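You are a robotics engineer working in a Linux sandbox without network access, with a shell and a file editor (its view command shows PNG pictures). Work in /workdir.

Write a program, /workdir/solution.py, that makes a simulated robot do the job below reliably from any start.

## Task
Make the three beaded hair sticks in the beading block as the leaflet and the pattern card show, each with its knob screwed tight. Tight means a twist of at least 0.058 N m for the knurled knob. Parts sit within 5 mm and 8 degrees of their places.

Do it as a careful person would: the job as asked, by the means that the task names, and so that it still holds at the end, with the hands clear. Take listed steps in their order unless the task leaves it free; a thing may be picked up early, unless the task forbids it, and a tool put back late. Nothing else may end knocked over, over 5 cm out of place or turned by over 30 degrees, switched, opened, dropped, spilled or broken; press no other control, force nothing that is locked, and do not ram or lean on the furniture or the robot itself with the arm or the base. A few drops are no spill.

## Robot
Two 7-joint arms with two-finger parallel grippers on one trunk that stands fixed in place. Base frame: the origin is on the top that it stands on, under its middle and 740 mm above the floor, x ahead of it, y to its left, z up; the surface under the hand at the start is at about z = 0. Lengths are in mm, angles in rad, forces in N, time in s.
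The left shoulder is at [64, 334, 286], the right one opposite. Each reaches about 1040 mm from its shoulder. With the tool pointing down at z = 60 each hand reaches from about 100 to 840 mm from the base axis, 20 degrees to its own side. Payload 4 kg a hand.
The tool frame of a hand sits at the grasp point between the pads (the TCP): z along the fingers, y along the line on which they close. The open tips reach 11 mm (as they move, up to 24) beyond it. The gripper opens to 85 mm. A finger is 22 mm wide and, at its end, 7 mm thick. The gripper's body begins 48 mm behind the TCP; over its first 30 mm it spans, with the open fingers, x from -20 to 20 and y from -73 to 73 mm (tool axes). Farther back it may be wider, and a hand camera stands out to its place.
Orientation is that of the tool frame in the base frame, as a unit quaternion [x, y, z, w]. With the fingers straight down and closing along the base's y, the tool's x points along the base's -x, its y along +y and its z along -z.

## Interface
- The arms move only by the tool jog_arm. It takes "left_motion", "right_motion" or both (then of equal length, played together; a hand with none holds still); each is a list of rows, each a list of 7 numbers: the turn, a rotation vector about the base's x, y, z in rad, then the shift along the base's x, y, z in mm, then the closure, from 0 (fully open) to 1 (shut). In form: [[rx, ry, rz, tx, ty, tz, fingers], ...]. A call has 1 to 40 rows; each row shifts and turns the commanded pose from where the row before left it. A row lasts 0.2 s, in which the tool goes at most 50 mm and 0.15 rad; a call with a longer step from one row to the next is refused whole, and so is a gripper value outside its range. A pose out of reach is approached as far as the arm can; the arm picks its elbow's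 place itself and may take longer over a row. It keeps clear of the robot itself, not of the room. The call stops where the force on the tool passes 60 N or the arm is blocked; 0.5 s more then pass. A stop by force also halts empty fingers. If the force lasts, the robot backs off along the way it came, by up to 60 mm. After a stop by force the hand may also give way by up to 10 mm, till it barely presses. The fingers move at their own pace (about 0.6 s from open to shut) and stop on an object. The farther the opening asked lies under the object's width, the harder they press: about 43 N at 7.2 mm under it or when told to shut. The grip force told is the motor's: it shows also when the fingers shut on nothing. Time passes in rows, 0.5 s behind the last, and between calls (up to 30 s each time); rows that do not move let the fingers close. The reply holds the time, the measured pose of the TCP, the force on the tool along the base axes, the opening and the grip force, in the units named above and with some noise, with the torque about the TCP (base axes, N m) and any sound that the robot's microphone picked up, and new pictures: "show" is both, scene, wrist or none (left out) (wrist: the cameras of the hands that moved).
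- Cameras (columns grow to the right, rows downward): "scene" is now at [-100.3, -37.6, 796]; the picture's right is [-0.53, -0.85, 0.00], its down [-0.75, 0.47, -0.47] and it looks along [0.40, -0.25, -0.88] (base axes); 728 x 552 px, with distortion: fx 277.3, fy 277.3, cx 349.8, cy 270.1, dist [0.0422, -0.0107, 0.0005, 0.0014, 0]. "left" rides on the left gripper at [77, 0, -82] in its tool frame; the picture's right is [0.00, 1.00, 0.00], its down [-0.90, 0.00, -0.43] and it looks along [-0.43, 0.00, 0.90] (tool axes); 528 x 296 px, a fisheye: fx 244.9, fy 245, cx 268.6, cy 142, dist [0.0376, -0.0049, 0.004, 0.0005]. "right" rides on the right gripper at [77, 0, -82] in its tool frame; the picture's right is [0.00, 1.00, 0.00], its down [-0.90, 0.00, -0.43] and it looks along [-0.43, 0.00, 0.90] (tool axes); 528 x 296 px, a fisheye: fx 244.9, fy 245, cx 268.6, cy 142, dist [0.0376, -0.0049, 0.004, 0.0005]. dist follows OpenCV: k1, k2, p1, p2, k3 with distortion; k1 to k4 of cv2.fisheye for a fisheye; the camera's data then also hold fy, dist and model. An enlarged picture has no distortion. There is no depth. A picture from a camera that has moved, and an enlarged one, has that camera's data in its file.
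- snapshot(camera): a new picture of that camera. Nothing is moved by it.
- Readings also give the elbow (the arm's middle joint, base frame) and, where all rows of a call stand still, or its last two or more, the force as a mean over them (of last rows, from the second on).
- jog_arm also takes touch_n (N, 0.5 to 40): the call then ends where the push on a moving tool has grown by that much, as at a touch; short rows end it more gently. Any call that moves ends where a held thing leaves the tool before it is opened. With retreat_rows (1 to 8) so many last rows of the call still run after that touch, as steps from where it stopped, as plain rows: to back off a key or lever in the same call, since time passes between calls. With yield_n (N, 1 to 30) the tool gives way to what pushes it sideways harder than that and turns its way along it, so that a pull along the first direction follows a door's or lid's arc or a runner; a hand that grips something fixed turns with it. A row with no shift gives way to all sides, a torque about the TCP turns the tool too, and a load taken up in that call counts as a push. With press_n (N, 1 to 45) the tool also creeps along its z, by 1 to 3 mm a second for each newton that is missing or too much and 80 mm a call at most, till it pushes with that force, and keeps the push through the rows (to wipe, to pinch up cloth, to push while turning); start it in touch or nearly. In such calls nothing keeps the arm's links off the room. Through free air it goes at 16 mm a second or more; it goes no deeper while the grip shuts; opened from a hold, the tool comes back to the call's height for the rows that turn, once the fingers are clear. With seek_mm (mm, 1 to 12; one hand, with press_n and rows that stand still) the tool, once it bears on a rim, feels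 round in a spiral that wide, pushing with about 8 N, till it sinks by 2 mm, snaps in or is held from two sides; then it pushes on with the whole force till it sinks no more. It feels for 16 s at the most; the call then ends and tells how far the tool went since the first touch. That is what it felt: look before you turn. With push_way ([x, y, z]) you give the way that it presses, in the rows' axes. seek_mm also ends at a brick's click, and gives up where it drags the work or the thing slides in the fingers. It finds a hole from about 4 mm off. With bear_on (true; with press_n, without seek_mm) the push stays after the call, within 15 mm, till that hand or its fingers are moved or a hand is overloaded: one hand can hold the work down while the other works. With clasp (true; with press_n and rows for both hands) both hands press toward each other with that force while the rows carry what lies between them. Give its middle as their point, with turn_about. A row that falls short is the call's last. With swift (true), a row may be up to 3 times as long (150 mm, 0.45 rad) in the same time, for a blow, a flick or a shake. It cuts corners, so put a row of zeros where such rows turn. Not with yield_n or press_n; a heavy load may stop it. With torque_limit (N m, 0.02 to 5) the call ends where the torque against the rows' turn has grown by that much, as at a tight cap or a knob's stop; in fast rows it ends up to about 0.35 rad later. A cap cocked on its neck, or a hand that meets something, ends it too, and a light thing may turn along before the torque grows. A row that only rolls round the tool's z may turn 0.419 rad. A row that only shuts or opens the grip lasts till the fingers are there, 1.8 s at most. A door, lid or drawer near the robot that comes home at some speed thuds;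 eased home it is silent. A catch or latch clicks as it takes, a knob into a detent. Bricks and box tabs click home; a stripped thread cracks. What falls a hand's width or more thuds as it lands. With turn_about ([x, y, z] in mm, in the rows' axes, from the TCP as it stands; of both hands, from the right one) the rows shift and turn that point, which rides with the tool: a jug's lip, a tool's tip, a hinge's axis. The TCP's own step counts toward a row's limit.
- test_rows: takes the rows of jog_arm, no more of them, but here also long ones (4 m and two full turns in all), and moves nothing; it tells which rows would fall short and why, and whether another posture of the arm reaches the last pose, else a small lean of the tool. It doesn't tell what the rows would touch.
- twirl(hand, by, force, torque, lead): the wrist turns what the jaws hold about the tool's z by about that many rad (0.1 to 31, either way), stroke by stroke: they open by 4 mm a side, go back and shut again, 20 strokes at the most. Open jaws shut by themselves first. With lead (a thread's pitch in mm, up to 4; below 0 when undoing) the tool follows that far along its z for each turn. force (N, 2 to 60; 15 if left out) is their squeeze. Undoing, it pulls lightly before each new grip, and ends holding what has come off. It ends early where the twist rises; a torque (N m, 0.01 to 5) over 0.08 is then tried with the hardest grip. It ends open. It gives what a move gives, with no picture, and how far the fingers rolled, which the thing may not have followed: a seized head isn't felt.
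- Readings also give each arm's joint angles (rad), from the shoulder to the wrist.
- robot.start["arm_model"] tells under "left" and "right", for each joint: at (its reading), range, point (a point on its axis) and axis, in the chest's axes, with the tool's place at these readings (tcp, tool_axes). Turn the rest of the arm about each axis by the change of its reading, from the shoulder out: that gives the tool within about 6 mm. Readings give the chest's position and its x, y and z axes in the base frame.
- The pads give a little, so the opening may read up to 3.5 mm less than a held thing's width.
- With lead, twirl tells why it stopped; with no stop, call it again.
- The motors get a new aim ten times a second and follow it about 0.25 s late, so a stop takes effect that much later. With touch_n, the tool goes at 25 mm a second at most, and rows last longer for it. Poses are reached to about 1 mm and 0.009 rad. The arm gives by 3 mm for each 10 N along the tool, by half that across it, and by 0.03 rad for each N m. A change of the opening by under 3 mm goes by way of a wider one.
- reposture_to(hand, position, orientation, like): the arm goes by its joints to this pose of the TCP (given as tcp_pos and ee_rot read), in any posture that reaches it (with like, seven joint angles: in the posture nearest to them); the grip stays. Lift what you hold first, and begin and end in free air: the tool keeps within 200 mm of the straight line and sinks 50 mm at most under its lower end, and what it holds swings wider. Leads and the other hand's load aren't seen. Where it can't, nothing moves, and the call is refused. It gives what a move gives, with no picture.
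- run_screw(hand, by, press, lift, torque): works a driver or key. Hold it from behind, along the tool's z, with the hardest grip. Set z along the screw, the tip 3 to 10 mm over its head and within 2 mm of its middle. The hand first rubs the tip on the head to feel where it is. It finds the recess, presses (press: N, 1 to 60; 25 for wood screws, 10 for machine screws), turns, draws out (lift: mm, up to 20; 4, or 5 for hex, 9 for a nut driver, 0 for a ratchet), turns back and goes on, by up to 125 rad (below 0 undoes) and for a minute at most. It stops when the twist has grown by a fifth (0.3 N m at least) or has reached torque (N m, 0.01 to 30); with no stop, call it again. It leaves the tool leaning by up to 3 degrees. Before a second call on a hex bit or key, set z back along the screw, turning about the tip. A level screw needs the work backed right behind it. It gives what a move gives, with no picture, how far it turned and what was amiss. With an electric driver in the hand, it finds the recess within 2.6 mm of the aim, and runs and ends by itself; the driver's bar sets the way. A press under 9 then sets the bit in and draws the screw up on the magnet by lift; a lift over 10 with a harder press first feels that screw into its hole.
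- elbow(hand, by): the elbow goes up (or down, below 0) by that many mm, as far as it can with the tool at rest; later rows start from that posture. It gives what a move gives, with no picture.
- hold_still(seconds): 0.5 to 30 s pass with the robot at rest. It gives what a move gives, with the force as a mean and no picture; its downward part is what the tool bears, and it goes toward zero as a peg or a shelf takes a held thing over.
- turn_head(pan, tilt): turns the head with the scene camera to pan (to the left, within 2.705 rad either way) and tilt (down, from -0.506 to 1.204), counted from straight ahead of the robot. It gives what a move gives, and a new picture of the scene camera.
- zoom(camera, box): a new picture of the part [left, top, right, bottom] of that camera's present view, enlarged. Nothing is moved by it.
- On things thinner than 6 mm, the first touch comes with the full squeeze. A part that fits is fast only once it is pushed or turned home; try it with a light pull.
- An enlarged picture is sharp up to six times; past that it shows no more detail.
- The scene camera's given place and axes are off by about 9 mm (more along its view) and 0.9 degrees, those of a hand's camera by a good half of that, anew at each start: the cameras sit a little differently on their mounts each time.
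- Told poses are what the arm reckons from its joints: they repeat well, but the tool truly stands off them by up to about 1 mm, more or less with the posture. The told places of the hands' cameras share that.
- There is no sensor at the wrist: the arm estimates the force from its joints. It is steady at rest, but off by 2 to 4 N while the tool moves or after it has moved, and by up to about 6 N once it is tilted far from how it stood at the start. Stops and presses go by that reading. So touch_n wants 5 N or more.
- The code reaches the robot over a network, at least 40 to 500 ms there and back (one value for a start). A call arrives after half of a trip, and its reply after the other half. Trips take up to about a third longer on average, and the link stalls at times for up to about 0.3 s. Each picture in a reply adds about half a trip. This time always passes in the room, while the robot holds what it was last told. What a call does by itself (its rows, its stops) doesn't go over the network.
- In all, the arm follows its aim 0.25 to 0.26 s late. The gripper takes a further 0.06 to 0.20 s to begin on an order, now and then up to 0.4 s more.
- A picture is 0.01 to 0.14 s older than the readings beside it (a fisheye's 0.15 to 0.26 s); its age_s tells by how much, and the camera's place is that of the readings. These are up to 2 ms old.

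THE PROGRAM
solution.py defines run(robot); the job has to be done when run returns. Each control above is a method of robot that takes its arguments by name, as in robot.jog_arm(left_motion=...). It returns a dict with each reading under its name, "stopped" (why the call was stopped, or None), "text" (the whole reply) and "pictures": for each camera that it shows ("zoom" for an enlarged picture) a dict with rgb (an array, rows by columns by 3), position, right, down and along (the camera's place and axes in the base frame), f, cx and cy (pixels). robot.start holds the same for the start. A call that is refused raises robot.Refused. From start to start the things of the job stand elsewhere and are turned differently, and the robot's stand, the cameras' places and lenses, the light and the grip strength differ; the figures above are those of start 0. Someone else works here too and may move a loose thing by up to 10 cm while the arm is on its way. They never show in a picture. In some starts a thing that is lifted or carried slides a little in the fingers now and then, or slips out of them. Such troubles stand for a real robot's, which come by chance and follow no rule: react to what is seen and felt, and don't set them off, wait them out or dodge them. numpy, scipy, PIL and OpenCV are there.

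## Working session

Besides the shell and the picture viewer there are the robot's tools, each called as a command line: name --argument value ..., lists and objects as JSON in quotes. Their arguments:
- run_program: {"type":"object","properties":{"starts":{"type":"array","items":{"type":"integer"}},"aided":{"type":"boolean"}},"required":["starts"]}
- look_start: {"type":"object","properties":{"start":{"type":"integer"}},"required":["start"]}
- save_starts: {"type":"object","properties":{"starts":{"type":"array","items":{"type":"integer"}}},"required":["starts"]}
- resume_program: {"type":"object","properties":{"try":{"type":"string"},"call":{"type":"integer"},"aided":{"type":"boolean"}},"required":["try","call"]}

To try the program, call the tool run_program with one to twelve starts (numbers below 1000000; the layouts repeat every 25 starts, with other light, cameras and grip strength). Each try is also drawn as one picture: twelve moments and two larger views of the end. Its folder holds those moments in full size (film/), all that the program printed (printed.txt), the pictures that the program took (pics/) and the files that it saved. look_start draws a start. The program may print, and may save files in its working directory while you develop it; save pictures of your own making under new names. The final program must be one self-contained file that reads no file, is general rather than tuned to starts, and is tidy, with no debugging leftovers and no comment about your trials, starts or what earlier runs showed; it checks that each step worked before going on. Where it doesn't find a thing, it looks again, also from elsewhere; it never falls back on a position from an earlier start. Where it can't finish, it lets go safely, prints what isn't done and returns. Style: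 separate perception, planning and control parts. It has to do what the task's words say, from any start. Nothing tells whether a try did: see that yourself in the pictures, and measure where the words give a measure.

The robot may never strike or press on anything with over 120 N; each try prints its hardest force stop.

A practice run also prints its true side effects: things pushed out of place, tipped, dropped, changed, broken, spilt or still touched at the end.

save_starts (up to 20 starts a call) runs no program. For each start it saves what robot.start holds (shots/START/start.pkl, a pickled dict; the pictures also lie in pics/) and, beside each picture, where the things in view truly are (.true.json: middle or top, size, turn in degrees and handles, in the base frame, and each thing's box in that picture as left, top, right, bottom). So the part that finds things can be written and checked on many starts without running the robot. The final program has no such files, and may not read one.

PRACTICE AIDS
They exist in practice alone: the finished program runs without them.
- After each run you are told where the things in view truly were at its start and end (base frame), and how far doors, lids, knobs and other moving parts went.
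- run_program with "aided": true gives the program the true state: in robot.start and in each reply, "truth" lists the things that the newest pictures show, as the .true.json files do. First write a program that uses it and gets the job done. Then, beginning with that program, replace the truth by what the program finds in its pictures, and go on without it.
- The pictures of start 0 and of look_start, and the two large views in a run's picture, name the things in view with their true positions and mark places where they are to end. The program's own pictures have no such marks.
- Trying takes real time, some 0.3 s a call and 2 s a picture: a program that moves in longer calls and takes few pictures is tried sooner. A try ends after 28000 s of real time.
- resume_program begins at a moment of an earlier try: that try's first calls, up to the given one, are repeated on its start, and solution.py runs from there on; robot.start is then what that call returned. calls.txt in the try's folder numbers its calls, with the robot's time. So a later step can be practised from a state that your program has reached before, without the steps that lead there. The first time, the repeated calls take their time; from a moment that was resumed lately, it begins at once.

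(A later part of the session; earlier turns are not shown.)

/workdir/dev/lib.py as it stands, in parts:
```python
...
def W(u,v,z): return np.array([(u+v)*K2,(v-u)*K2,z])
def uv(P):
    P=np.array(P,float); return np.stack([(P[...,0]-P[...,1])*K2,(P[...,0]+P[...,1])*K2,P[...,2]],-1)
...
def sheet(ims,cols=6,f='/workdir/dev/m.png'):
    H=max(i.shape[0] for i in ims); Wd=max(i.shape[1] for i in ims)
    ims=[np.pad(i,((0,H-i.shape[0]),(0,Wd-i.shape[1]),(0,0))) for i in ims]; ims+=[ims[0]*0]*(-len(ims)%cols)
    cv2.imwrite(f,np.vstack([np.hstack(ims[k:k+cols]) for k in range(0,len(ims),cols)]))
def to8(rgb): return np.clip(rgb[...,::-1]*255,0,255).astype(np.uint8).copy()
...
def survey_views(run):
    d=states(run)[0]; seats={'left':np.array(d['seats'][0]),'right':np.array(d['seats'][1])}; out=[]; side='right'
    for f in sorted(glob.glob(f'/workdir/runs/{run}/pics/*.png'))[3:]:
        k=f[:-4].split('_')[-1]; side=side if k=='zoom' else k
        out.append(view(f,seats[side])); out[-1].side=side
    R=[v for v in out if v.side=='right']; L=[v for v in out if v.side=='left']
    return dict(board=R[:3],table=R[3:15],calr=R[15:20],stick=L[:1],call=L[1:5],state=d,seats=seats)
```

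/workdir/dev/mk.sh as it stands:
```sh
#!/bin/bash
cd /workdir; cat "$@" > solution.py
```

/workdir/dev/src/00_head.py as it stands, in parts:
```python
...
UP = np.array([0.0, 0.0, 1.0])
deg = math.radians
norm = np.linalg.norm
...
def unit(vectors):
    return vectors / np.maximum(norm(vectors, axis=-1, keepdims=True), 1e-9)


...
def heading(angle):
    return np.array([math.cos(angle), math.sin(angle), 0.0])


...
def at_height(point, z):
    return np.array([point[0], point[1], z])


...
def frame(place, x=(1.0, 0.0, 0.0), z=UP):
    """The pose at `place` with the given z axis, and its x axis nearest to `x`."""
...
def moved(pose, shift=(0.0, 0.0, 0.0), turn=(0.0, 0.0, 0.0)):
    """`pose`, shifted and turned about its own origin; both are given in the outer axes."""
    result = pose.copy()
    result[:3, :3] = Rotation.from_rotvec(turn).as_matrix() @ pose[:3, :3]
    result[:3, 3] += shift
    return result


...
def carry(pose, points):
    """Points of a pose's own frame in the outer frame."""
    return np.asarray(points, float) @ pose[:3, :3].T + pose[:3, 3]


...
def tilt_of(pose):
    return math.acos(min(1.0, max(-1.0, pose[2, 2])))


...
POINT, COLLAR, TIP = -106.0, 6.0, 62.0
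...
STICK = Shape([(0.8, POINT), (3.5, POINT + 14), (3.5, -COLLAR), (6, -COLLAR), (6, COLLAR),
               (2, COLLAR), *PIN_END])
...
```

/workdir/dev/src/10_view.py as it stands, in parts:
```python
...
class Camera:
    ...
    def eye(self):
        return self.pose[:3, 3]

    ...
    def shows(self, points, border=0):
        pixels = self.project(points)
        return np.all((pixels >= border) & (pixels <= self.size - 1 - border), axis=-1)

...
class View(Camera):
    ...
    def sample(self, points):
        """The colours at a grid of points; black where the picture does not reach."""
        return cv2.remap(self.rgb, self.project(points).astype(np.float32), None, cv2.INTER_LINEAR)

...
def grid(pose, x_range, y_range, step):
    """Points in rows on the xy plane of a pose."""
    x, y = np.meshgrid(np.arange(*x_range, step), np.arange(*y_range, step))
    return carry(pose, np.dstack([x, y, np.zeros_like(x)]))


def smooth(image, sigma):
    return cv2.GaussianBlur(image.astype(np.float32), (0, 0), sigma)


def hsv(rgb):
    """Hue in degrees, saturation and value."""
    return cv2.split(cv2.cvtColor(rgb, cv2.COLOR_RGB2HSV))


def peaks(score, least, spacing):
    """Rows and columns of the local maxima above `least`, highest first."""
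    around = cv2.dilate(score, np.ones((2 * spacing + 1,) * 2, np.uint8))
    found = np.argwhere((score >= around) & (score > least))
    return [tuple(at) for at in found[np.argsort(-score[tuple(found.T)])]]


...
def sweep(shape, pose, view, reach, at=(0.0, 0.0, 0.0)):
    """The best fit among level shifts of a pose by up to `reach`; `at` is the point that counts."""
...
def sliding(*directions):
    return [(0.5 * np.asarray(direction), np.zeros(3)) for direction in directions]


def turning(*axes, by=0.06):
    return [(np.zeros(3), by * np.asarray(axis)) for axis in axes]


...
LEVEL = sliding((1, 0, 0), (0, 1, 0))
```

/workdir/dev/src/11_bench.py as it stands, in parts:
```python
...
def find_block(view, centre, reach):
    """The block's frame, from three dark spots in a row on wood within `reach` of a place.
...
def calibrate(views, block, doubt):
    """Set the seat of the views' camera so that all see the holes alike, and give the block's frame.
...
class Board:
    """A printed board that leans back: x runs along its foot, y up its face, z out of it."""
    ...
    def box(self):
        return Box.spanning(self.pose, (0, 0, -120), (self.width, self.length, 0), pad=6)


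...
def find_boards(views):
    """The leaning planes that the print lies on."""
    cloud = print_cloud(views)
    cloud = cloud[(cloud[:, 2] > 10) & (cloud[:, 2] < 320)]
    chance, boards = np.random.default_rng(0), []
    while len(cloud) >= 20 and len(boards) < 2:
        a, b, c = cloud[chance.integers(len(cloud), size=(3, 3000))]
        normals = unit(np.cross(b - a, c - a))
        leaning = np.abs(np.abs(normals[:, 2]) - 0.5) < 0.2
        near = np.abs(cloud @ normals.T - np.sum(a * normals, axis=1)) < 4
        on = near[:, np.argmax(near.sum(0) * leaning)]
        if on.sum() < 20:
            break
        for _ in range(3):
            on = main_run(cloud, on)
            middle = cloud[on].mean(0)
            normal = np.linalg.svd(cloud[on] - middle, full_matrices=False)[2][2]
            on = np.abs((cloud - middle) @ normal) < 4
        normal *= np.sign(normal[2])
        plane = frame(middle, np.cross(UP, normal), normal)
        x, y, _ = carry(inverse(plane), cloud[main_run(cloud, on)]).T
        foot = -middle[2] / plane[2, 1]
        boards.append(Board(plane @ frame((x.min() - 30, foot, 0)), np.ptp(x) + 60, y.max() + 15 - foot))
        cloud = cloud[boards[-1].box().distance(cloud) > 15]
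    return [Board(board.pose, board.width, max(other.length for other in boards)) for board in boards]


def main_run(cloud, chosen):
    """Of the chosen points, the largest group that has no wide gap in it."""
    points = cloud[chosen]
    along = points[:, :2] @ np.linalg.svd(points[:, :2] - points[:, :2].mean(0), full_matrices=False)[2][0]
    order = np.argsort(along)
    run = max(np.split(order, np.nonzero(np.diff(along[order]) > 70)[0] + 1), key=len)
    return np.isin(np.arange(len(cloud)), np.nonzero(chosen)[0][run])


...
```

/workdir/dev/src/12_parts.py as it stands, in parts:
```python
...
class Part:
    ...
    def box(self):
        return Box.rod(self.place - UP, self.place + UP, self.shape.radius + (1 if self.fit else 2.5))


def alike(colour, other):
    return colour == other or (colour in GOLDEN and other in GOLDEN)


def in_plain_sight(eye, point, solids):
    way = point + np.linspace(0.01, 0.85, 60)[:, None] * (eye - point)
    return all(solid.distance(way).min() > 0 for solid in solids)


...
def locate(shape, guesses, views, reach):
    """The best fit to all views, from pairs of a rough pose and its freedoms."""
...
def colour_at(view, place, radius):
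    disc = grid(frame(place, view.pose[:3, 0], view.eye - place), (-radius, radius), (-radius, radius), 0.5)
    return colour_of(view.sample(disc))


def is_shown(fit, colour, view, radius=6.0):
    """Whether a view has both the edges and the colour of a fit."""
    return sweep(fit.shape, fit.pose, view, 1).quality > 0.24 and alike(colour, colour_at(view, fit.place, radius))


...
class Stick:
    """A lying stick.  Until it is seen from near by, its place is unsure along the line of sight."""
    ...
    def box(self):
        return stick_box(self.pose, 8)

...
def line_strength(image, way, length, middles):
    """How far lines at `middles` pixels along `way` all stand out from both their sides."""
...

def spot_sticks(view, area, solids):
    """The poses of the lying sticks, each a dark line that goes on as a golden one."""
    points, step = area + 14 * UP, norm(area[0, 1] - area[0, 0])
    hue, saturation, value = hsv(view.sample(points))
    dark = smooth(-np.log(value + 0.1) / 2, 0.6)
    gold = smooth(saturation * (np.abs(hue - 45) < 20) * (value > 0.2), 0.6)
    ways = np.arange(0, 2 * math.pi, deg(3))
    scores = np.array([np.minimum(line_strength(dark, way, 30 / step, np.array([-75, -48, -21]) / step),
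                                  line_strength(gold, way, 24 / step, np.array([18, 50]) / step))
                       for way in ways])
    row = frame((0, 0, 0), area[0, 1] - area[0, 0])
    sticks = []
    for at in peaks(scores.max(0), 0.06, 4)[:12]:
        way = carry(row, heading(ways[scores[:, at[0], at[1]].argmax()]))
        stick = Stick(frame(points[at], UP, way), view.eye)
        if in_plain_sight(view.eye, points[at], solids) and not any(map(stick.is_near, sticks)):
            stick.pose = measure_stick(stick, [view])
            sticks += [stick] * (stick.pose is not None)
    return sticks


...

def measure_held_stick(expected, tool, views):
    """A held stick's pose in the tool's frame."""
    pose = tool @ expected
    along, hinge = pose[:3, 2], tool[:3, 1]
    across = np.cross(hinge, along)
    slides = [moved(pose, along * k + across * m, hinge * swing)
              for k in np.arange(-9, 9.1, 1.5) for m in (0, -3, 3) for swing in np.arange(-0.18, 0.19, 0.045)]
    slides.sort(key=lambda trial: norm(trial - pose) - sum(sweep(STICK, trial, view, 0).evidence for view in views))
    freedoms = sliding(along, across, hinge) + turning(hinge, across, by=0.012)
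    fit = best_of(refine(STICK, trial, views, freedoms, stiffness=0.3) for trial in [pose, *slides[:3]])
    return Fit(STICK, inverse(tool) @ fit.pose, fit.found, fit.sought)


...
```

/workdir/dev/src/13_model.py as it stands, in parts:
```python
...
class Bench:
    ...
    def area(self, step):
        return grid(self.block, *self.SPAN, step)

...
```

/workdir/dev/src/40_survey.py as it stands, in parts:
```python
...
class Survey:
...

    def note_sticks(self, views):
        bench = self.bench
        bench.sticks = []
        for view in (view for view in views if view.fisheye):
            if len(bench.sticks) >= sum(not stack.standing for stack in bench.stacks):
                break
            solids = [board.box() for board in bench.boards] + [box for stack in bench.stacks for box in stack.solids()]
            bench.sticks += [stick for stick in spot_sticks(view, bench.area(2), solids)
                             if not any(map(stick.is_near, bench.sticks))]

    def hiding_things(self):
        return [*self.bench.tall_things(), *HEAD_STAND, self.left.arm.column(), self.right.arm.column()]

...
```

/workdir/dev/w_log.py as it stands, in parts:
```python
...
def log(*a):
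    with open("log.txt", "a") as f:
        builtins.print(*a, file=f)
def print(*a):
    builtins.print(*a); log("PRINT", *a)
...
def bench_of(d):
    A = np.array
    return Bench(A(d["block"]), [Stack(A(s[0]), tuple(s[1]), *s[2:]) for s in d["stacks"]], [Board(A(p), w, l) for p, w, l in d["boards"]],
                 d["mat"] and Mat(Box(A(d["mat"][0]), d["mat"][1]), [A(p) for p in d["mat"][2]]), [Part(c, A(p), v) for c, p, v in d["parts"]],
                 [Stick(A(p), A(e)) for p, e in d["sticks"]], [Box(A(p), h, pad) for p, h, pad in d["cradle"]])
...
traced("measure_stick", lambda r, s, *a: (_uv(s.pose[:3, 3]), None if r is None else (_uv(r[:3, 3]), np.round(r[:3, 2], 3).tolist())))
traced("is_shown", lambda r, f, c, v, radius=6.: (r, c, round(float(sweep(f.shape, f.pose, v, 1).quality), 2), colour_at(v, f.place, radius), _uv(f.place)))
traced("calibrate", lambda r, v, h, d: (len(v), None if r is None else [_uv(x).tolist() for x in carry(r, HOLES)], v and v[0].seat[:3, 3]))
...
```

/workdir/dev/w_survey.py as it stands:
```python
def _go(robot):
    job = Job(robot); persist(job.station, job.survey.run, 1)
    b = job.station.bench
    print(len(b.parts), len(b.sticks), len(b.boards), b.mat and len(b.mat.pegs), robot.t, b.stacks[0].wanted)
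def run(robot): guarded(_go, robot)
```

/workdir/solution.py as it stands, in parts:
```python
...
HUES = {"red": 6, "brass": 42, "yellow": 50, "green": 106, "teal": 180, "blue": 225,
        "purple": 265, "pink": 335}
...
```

View /workdir/dev/m.png

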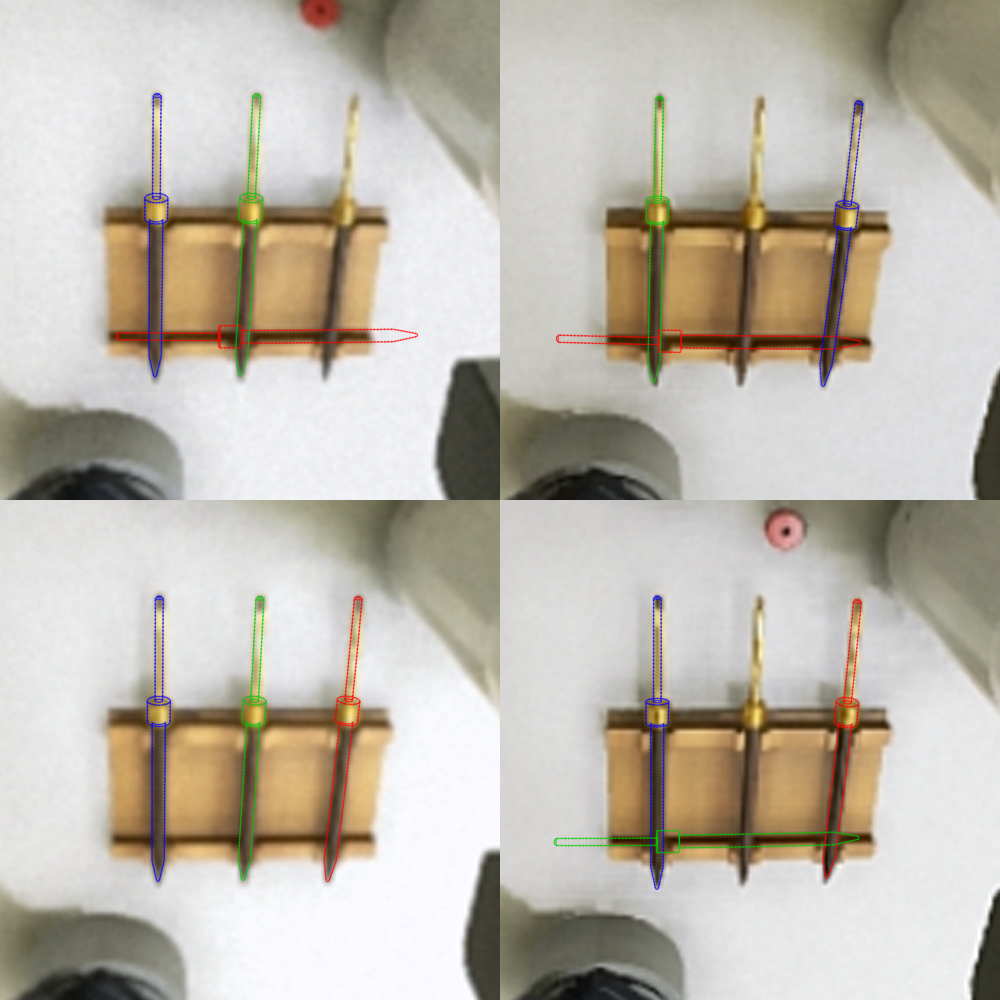

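```bash
cd /workdir; python - <<'EOF'
p='dev/src/12_parts.py'; s=open(p).read()
a=s.index('def spot_sticks('); b=s.index('def measure_held_stick')
s=s[:a]+'''def spot_sticks(view, others, area, solids):
    """The lying sticks in a view, each a dark line that goes on as a golden one.  Other views tell their height."""
    points, step = area + 14 * UP, norm(area[0, 1] - area[0, 0])
    hue, saturation, value = hsv(view.sample(points))
    dark = smooth(-np.log(value + 0.1) / 2, 0.6)
    gold = smooth(saturation * (np.abs(hue - HUES["brass"] - 3) < 10) * (value > 0.2), 0.6)
    ways = np.arange(0, 2 * math.pi, deg(3))
    scores = np.array([np.minimum(line_strength(dark, way, 30 / step, np.array([-75, -48, -21]) / step),
                                  line_strength(gold, way, 24 / step, np.array([18, 50]) / step))
                       for way in ways])
    row = frame((0, 0, 0), area[0, 1] - area[0, 0])
    sticks = []
    for at in peaks(scores.max(0), 0.06, 4)[:12]:
        way = carry(row, heading(ways[scores[:, at[0], at[1]].argmax()]))
        stick = Stick(frame(points[at], UP, way), view.eye)
        if in_plain_sight(view.eye, points[at], solids) and not any(map(stick.is_near, sticks)):
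            ends = carry(stick.pose, [(0, 0, POINT), (0, 0, TIP)])
            helpers = [other for other in others if other is not view and other.shows(ends, 10).all()]
            stick.pose = measure_stick(stick, helpers + [view])
            sticks += [stick] * (stick.pose is not None)
    return sticks


def shows_pin(pose, view):
    """Whether a golden line stands out from its surroundings where a stick has its pin."""
    across = unit(np.cross(pose[:3, 2], view.eye - pose[:3, 3]))
    line = carry(pose, [(0, 0, z) for z in range(15, 56, 4)])
    hue, saturation, _ = hsv(view.sample(line + np.array([-8, 8, -1, 0, 1])[:, None, None] * across))
    return (abs(np.median(hue[2:]) - HUES["brass"] - 3) < 8
            and np.median(saturation[2:].max(0) - saturation[:2].min(0)) > 0.1)


def measure_stick(stick, views):
    """A lying stick's pose, in its cradle or on the table, or None if it is not there."""
    place, along = stick.pose[:3, 3], unit(at_height(stick.pose[:3, 2], 0))
    sight, across = place - stick.seen_from, np.cross(UP, along)
    guesses = []
    for height, slide, swing in itertools.product((20.0, COLLAR), (-4, 6, 16), np.arange(-0.06, 0.07, 0.03)):
        pose = moved(frame(place, UP, along), sight * (height - place[2]) / sight[2] + slide * along, swing * UP)
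        guesses.append((pose, LEVEL + sliding(UP) + turning(UP, across, by=0.015)))
    fit = locate(STICK, guesses, views, 7)
    is_there = sweep(STICK, fit.pose, views[-1], 1).quality > 0.24 and shows_pin(fit.pose, views[-1])
    return fit.pose if is_there else None


'''+s[b:]
s=s.replace('''def is_shown(fit, colour, view, radius=6.0):''','def is_shown(fit, colour, view):').replace("alike(colour, colour_at(view, fit.place, radius))","alike(colour, colour_at(view, fit.place, 6))")
open(p,'w').write(s)
p='dev/src/40_survey.py'; s=open(p).read()
a=s.index('    def note_sticks'); b=s.index('    def hiding_things')
s=s[:a]+'''    def note_sticks(self, views):
        bench, views = self.bench, [view for view in views if view.fisheye]
        solids = [board.box() for board in bench.boards] + [box for stack in bench.stacks for box in stack.solids()]
        bench.sticks = []
        for view in views:
            if len(bench.sticks) < sum(not stack.standing for stack in bench.stacks):
                bench.sticks += [stick for stick in spot_sticks(view, views, bench.area(2), solids)
                                 if not any(map(stick.is_near, bench.sticks))]

'''+s[b:]
open(p,'w').write(s)
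EOF
cat > dev/t_s.py <<'EOF'
exec(open('/workdir/dev/lib.py').read())
for run in sys.argv[1:]:
    S=survey_views(run); b=bench_of(S['state']); V=[v for v in S['stick']+S['table'] if v.fisheye]
    for v in V[::4]:
        t=time.time(); st=spot_sticks(v,V,b.area(2),[x.box() for x in b.boards])
        print(run,v.name,[(uv(s.pose[:3,3]).round(1).tolist(),uv(s.pose[:3,2]).round(2).tolist()) for s in st],round(time.time()-t,1))
EOF
python dev/t_s.py 021_start{0,1,2,3}
cat > dev/t_b.py <<'EOF'
exec(open('/workdir/dev/lib.py').read())
ims=[]
for run in sys.argv[1:]:
    S=survey_views(run); b=bench_of(S['state']); V=S['board']
    for bd in sorted(b.boards,key=lambda x:x.width):
        P=grid(bd.pose,(-40,bd.width+40),(-20,bd.length+20),1)
        row=[to8(v.sample(P))[::-1] for v in V]
        for r in row: cv2.rectangle(r,(40,20),(40+int(bd.width),20+int(bd.length)),(0,0,255),1)
        ims+=row
sheet(ims,3)
EOF
python dev/t_b.py 021_start{2,1}
```

```text
021_start0 053_left.png [([193.2, -32.1, 20.5], [1.0, -0.01, -0.03]), ([193.6, -79.8, 20.4], [1.0, 0.0, 0.02]), ([194.0, -127.3, 21.1], [1.0, 0.02, 0.06])] 2.4
021_start0 029_right.png [([193.2, -32.1, 20.4], [1.0, -0.01, -0.03]), ([193.9, -79.8, 20.3], [1.0, 0.0, 0.03]), ([192.4, -127.5, 20.3], [1.0, 0.02, 0.06]), ([412.5, -10.3, 22.5], [-0.99, -0.04, -0.13])] 3.0
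021_start1 056_left.png [([191.6, -128.0, 21.8], [1.0, -0.0, 0.02]), ([192.3, -32.5, 20.1], [1.0, 0.0, 0.02]), ([191.7, -80.4, 20.9], [1.0, -0.0, -0.01]), ([42.6, -329.9, 28.4], [0.7, 0.64, 0.3])] 3.8
021_start1 032_right.png [([192.5, -127.2, 24.3], [1.0, 0.0, 0.02]), ([191.4, -80.4, 20.4], [1.0, -0.0, 0.01]), ([192.6, -32.6, 20.3], [1.0, 0.0, 0.02]), ([771.6, -13.0, 5.6], [1.0, 0.0, -0.05])] 7.1
021_start2 056_left.png [([196.0, -127.5, 23.6], [1.0, 0.02, 0.03]), ([189.2, -34.8, 18.2], [1.0, -0.0, -0.05]), ([193.2, -81.1, 21.3], [1.0, 0.0, -0.01])] 2.1
021_start2 031_right.png [([196.0, -127.5, 23.6], [1.0, 0.02, 0.03]), ([188.9, -34.8, 17.2], [1.0, -0.0, -0.03]), ([193.4, -81.1, 21.5], [1.0, 0.0, -0.02])] 4.7
021_start3 056_left.png [([183.9, -131.9, 6.1], [1.0, -0.0, -0.01]), ([187.6, -31.9, 12.0], [1.0, -0.0, -0.01]), ([185.1, -82.1, 6.9], [1.0, 0.01, 0.04])] 3.2
021_start3 032_right.png [([183.8, -132.0, 6.0], [1.0, -0.0, -0.01]), ([187.6, -31.9, 11.9], [1.0, -0.0, -0.01]), ([185.2, -82.1, 7.2], [1.0, 0.01, 0.05])] 6.0Traceback (most recent call last):
  File "/workdir/dev/t_b.py", line 8, in <module>
    for r in row: cv2.rectangle(r,(40,20),(40+int(bd.width),20+int(bd.length)),(0,0,255),1)
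                  ~~~~~~~~~~~~~^^^^^^^^^^^^^^^^^^^^^^^^^^^^^^^^^^^^^^^^^^^^^^^^^^^^^^^^^^^^
cv2.error: OpenCV(4.12.0) :-1: error: (-5:Bad argument) in function 'rectangle'
> Overload resolution failed:
>  - Layout of the output array img is incompatible with cv::Mat
>  - Layout of the output array img is incompatible with cv::Mat
>  - Expected Ptr<cv::UMat> for argument 'img'
>  - Expected Ptr<cv::UMat> for argument 'img'
```

View /workdir/dev/m.png

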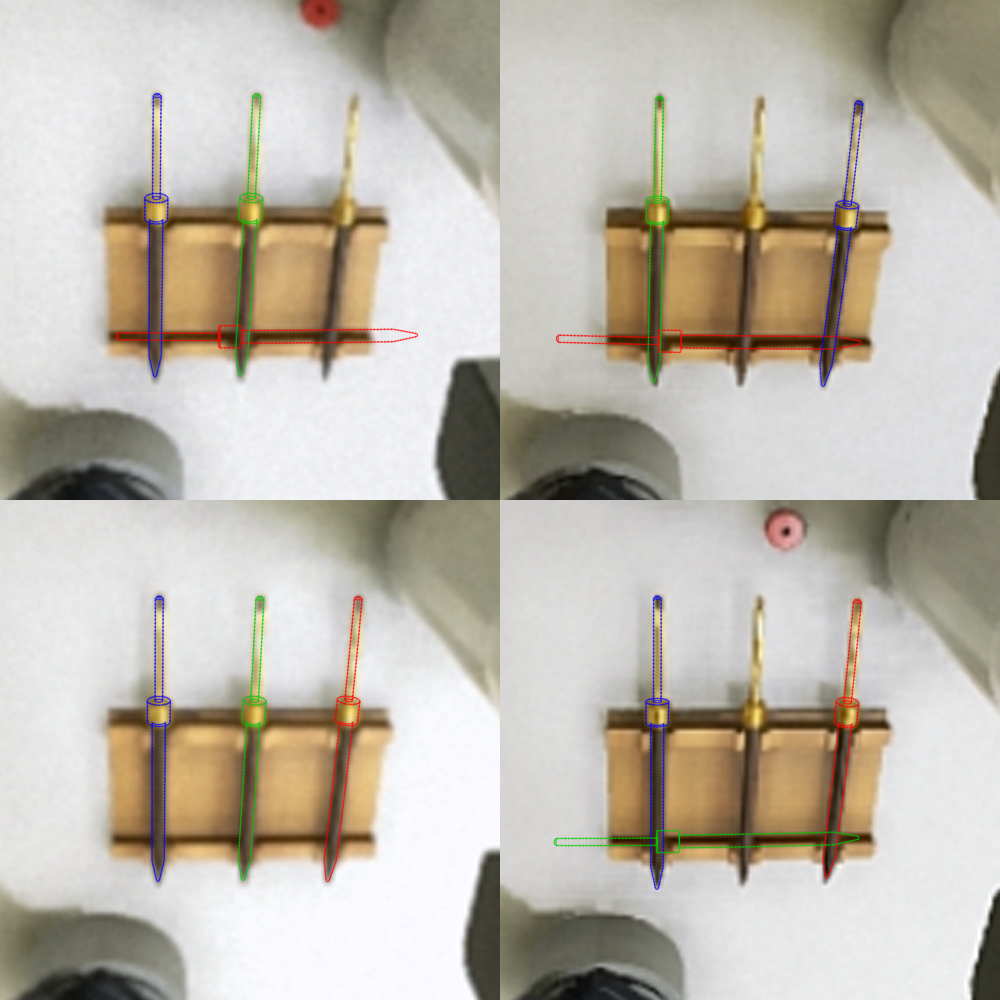

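```bash
cd /workdir; python - <<'EOF'
p='dev/src/12_parts.py'; s=open(p).read()
s=s.replace("saturation[:2].min(0)) > 0.1)","saturation[:2].max(0)) > 0.1)")
s=s.replace("np.linspace(0.01, 0.85, 60)","np.linspace(0, 0.85, 60)")
open(p,'w').write(s)
p='dev/lib.py'; s=open(p).read()
s=s.replace('''    return dict(board=R[:3]''','''    if run<'022':
        for k in seats: seats[k][:]=np.eye(4)
        wide=[v for v in R[:15] if v.fisheye]; b=calibrate(wide+R[15:20],find_block(wide[-1],W(430,-40,0),170),20); calibrate(L[:5],b,.7)
    return dict(board=R[:3]''')
open(p,'w').write(s)
EOF
sed -i 's/to8(v.sample(P))\[::-1\]/to8(v.sample(P))[::-1].copy()/' dev/t_b.py
python dev/t_s.py 021_start{0,1,2,3}; python dev/t_b.py 021_start{2,1}
```

```text
021_start0 053_left.png [([193.8, -127.3, 19.8], [1.0, 0.02, 0.07]), ([193.6, -31.8, 20.5], [1.0, -0.01, -0.03]), ([194.1, -79.5, 20.7], [1.0, 0.0, 0.02])] 2.3
021_start0 029_right.png [([193.8, -79.5, 19.9], [1.0, 0.0, 0.04]), ([193.6, -31.7, 20.7], [1.0, -0.01, -0.03]), ([192.9, -126.9, 20.7], [1.0, 0.02, 0.06])] 3.8
021_start1 056_left.png [([190.7, -127.3, 20.5], [1.0, -0.0, 0.02]), ([191.7, -31.4, 19.2], [1.0, 0.0, 0.02]), ([191.0, -79.4, 19.8], [1.0, -0.0, -0.01])] 3.4
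021_start1 032_right.png [([191.1, -127.4, 20.4], [1.0, -0.0, 0.01]), ([191.8, -31.3, 19.3], [1.0, 0.0, 0.01]), ([191.0, -79.4, 19.8], [1.0, -0.0, -0.01])] 7.0
021_start2 056_left.png [([192.7, -127.9, 22.1], [1.0, 0.02, 0.04]), ([190.4, -32.7, 20.0], [1.0, 0.0, -0.03]), ([190.8, -80.8, 19.8], [1.0, -0.0, -0.02])] 2.1
021_start2 031_right.png [([193.2, -127.6, 23.1], [1.0, 0.01, 0.02]), ([190.1, -32.8, 19.7], [1.0, 0.0, -0.02]), ([190.7, -80.9, 19.7], [1.0, -0.0, -0.01])] 4.4
021_start3 056_left.png [([183.6, -132.0, 7.1], [1.0, 0.01, 0.02]), ([190.3, -31.4, 18.9], [1.0, 0.0, -0.01]), ([189.4, -80.3, 15.7], [1.0, 0.02, 0.06])] 4.3
021_start3 032_right.png [([187.7, -129.6, 13.7], [1.0, -0.0, -0.02]), ([189.6, -80.3, 15.6], [1.0, 0.02, 0.06]), ([190.2, -31.5, 18.7], [1.0, 0.0, -0.01])] 8.9
```

View /workdir/dev/m.png

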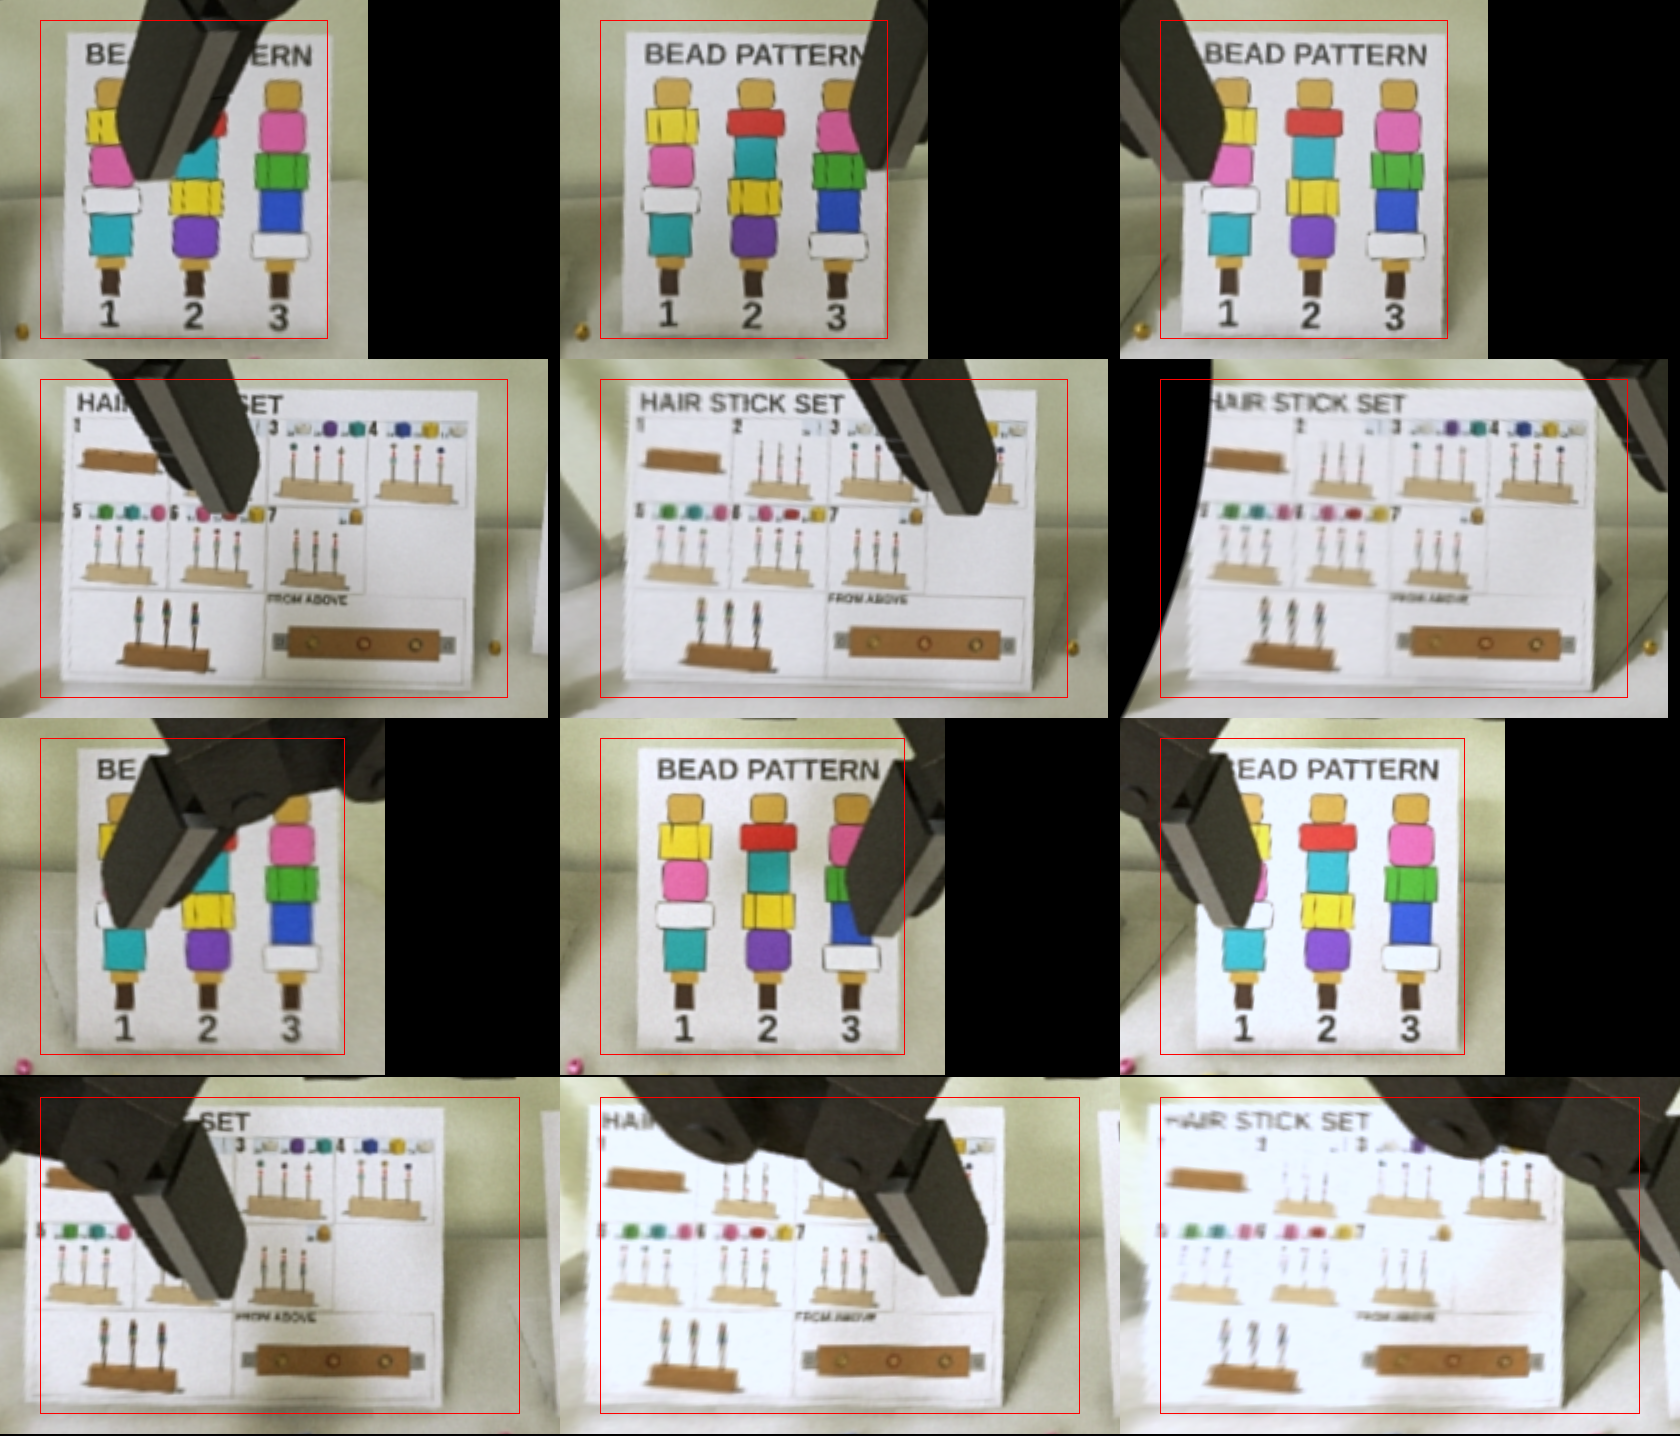

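```bash
cd /workdir; python - <<'EOF'
p='dev/src/11_bench.py'; s=open(p).read()
old=s[s.index("        foot = -middle[2] / plane[2, 1]"):s.index("        cloud = cloud[boards[-1]")]
new='''        foot, top = -middle[2] / plane[2, 1], y.max() + 15
        left, right = (paper_edge(views, plane, way, np.percentile(x, 50 + 46 * way), (foot, top)) for way in (-1, 1))
        boards.append(Board(plane @ frame((left, foot, 0)), right - left, top - foot))
'''
s=s.replace(old,new)
s=s.replace('''def main_run(cloud, chosen):''','''def paper_edge(views, plane, way, print_end, span):
    """Where the paper ends, out from the end of its print: a long step down in brightness that all views share."""
    points = grid(plane, (print_end - 15 * way, print_end + 110 * way), span, (way, 3))
    tones = np.log(np.array([view.sample(points)[..., 2] for view in views]) + 0.05)
    steps = np.clip(tones[..., :-6] - tones[..., 6:], -0.08, 0.08).mean((0, 1))
    return print_end + way * (np.argmax(steps) - 12 if steps.max() > 0.015 else 60)


def main_run(cloud, chosen):''')
s=s.replace("(self.width, self.length, 0), pad=6)","(self.width, self.length, 0), pad=5)")
open(p,'w').write(s)
p='dev/src/10_view.py'; s=open(p).read()
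s=s.replace('''    x, y = np.meshgrid(np.arange(*x_range, step), np.arange(*y_range, step))
''','''    x, y = np.meshgrid(*map(np.arange, *zip(x_range, y_range), np.broadcast_to(step, 2)))
''')
open(p,'w').write(s)
EOF
cat > dev/t_b.py <<'EOF'
exec(open('/workdir/dev/lib.py').read())
ims=[]
for run in sys.argv[1:]:
    S=survey_views(run); V=S['board']; B=find_boards(V)
    print(run,[(uv(x.pose[:3,3]).round().tolist(),uv(carry(x.pose,(x.width,0,0))).round().tolist(),round(x.width),round(x.length),round(math.degrees(tilt_of(x.pose)))) for x in B])
    row=[]
    for bd in sorted(B,key=lambda x:x.width):
        P=grid(bd.pose,(-30,bd.width+30),(-20,bd.length+20),2)
        r=to8(V[1].sample(P))[::-1].copy(); cv2.rectangle(r,(15,10),(15+int(bd.width/2),10+int(bd.length/2)),(0,0,255),1); row.append(r)
    ims.append(np.hstack(row))
sheet(ims,4)
EOF
python dev/t_b.py 021_start{0,1,2,3}; sed -i 's/^traced("is_shown", lambda r, f, c, v, radius=6.: (r, c, round(float(sweep(f.shape, f.pose, v, 1).quality), 2), colour_at(v, f.place, radius)/traced("is_shown", lambda r, f, c, v: (r, c, round(float(sweep(f.shape, f.pose, v, 1).quality), 2), colour_at(v, f.place, 6)/' dev/w_log.py; dev/mk.sh dev/src/*.py dev/w_log.py dev/w_survey.py
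```

```text
021_start0 [([25.0, 109.0, 0.0], [445.0, 116.0, 0.0], 420, 326, 60), ([585.0, 104.0, 0.0], [835.0, 188.0, -0.0], 263, 326, 60)]
021_start1 [([584.0, 71.0, 0.0], [841.0, 88.0, 0.0], 258, 317, 60), ([53.0, 110.0, 0.0], [472.0, 88.0, 0.0], 419, 317, 60)]
021_start2 [([558.0, 140.0, 0.0], [815.0, 103.0, -0.0], 260, 321, 60), ([70.0, 88.0, 0.0], [486.0, 85.0, 0.0], 416, 321, 60)]
021_start3 [([562.0, 117.0, 0.0], [817.0, 88.0, 0.0], 257, 316, 60), ([67.0, 116.0, 0.0], [486.0, 91.0, -0.0], 420, 316, 60)]
```

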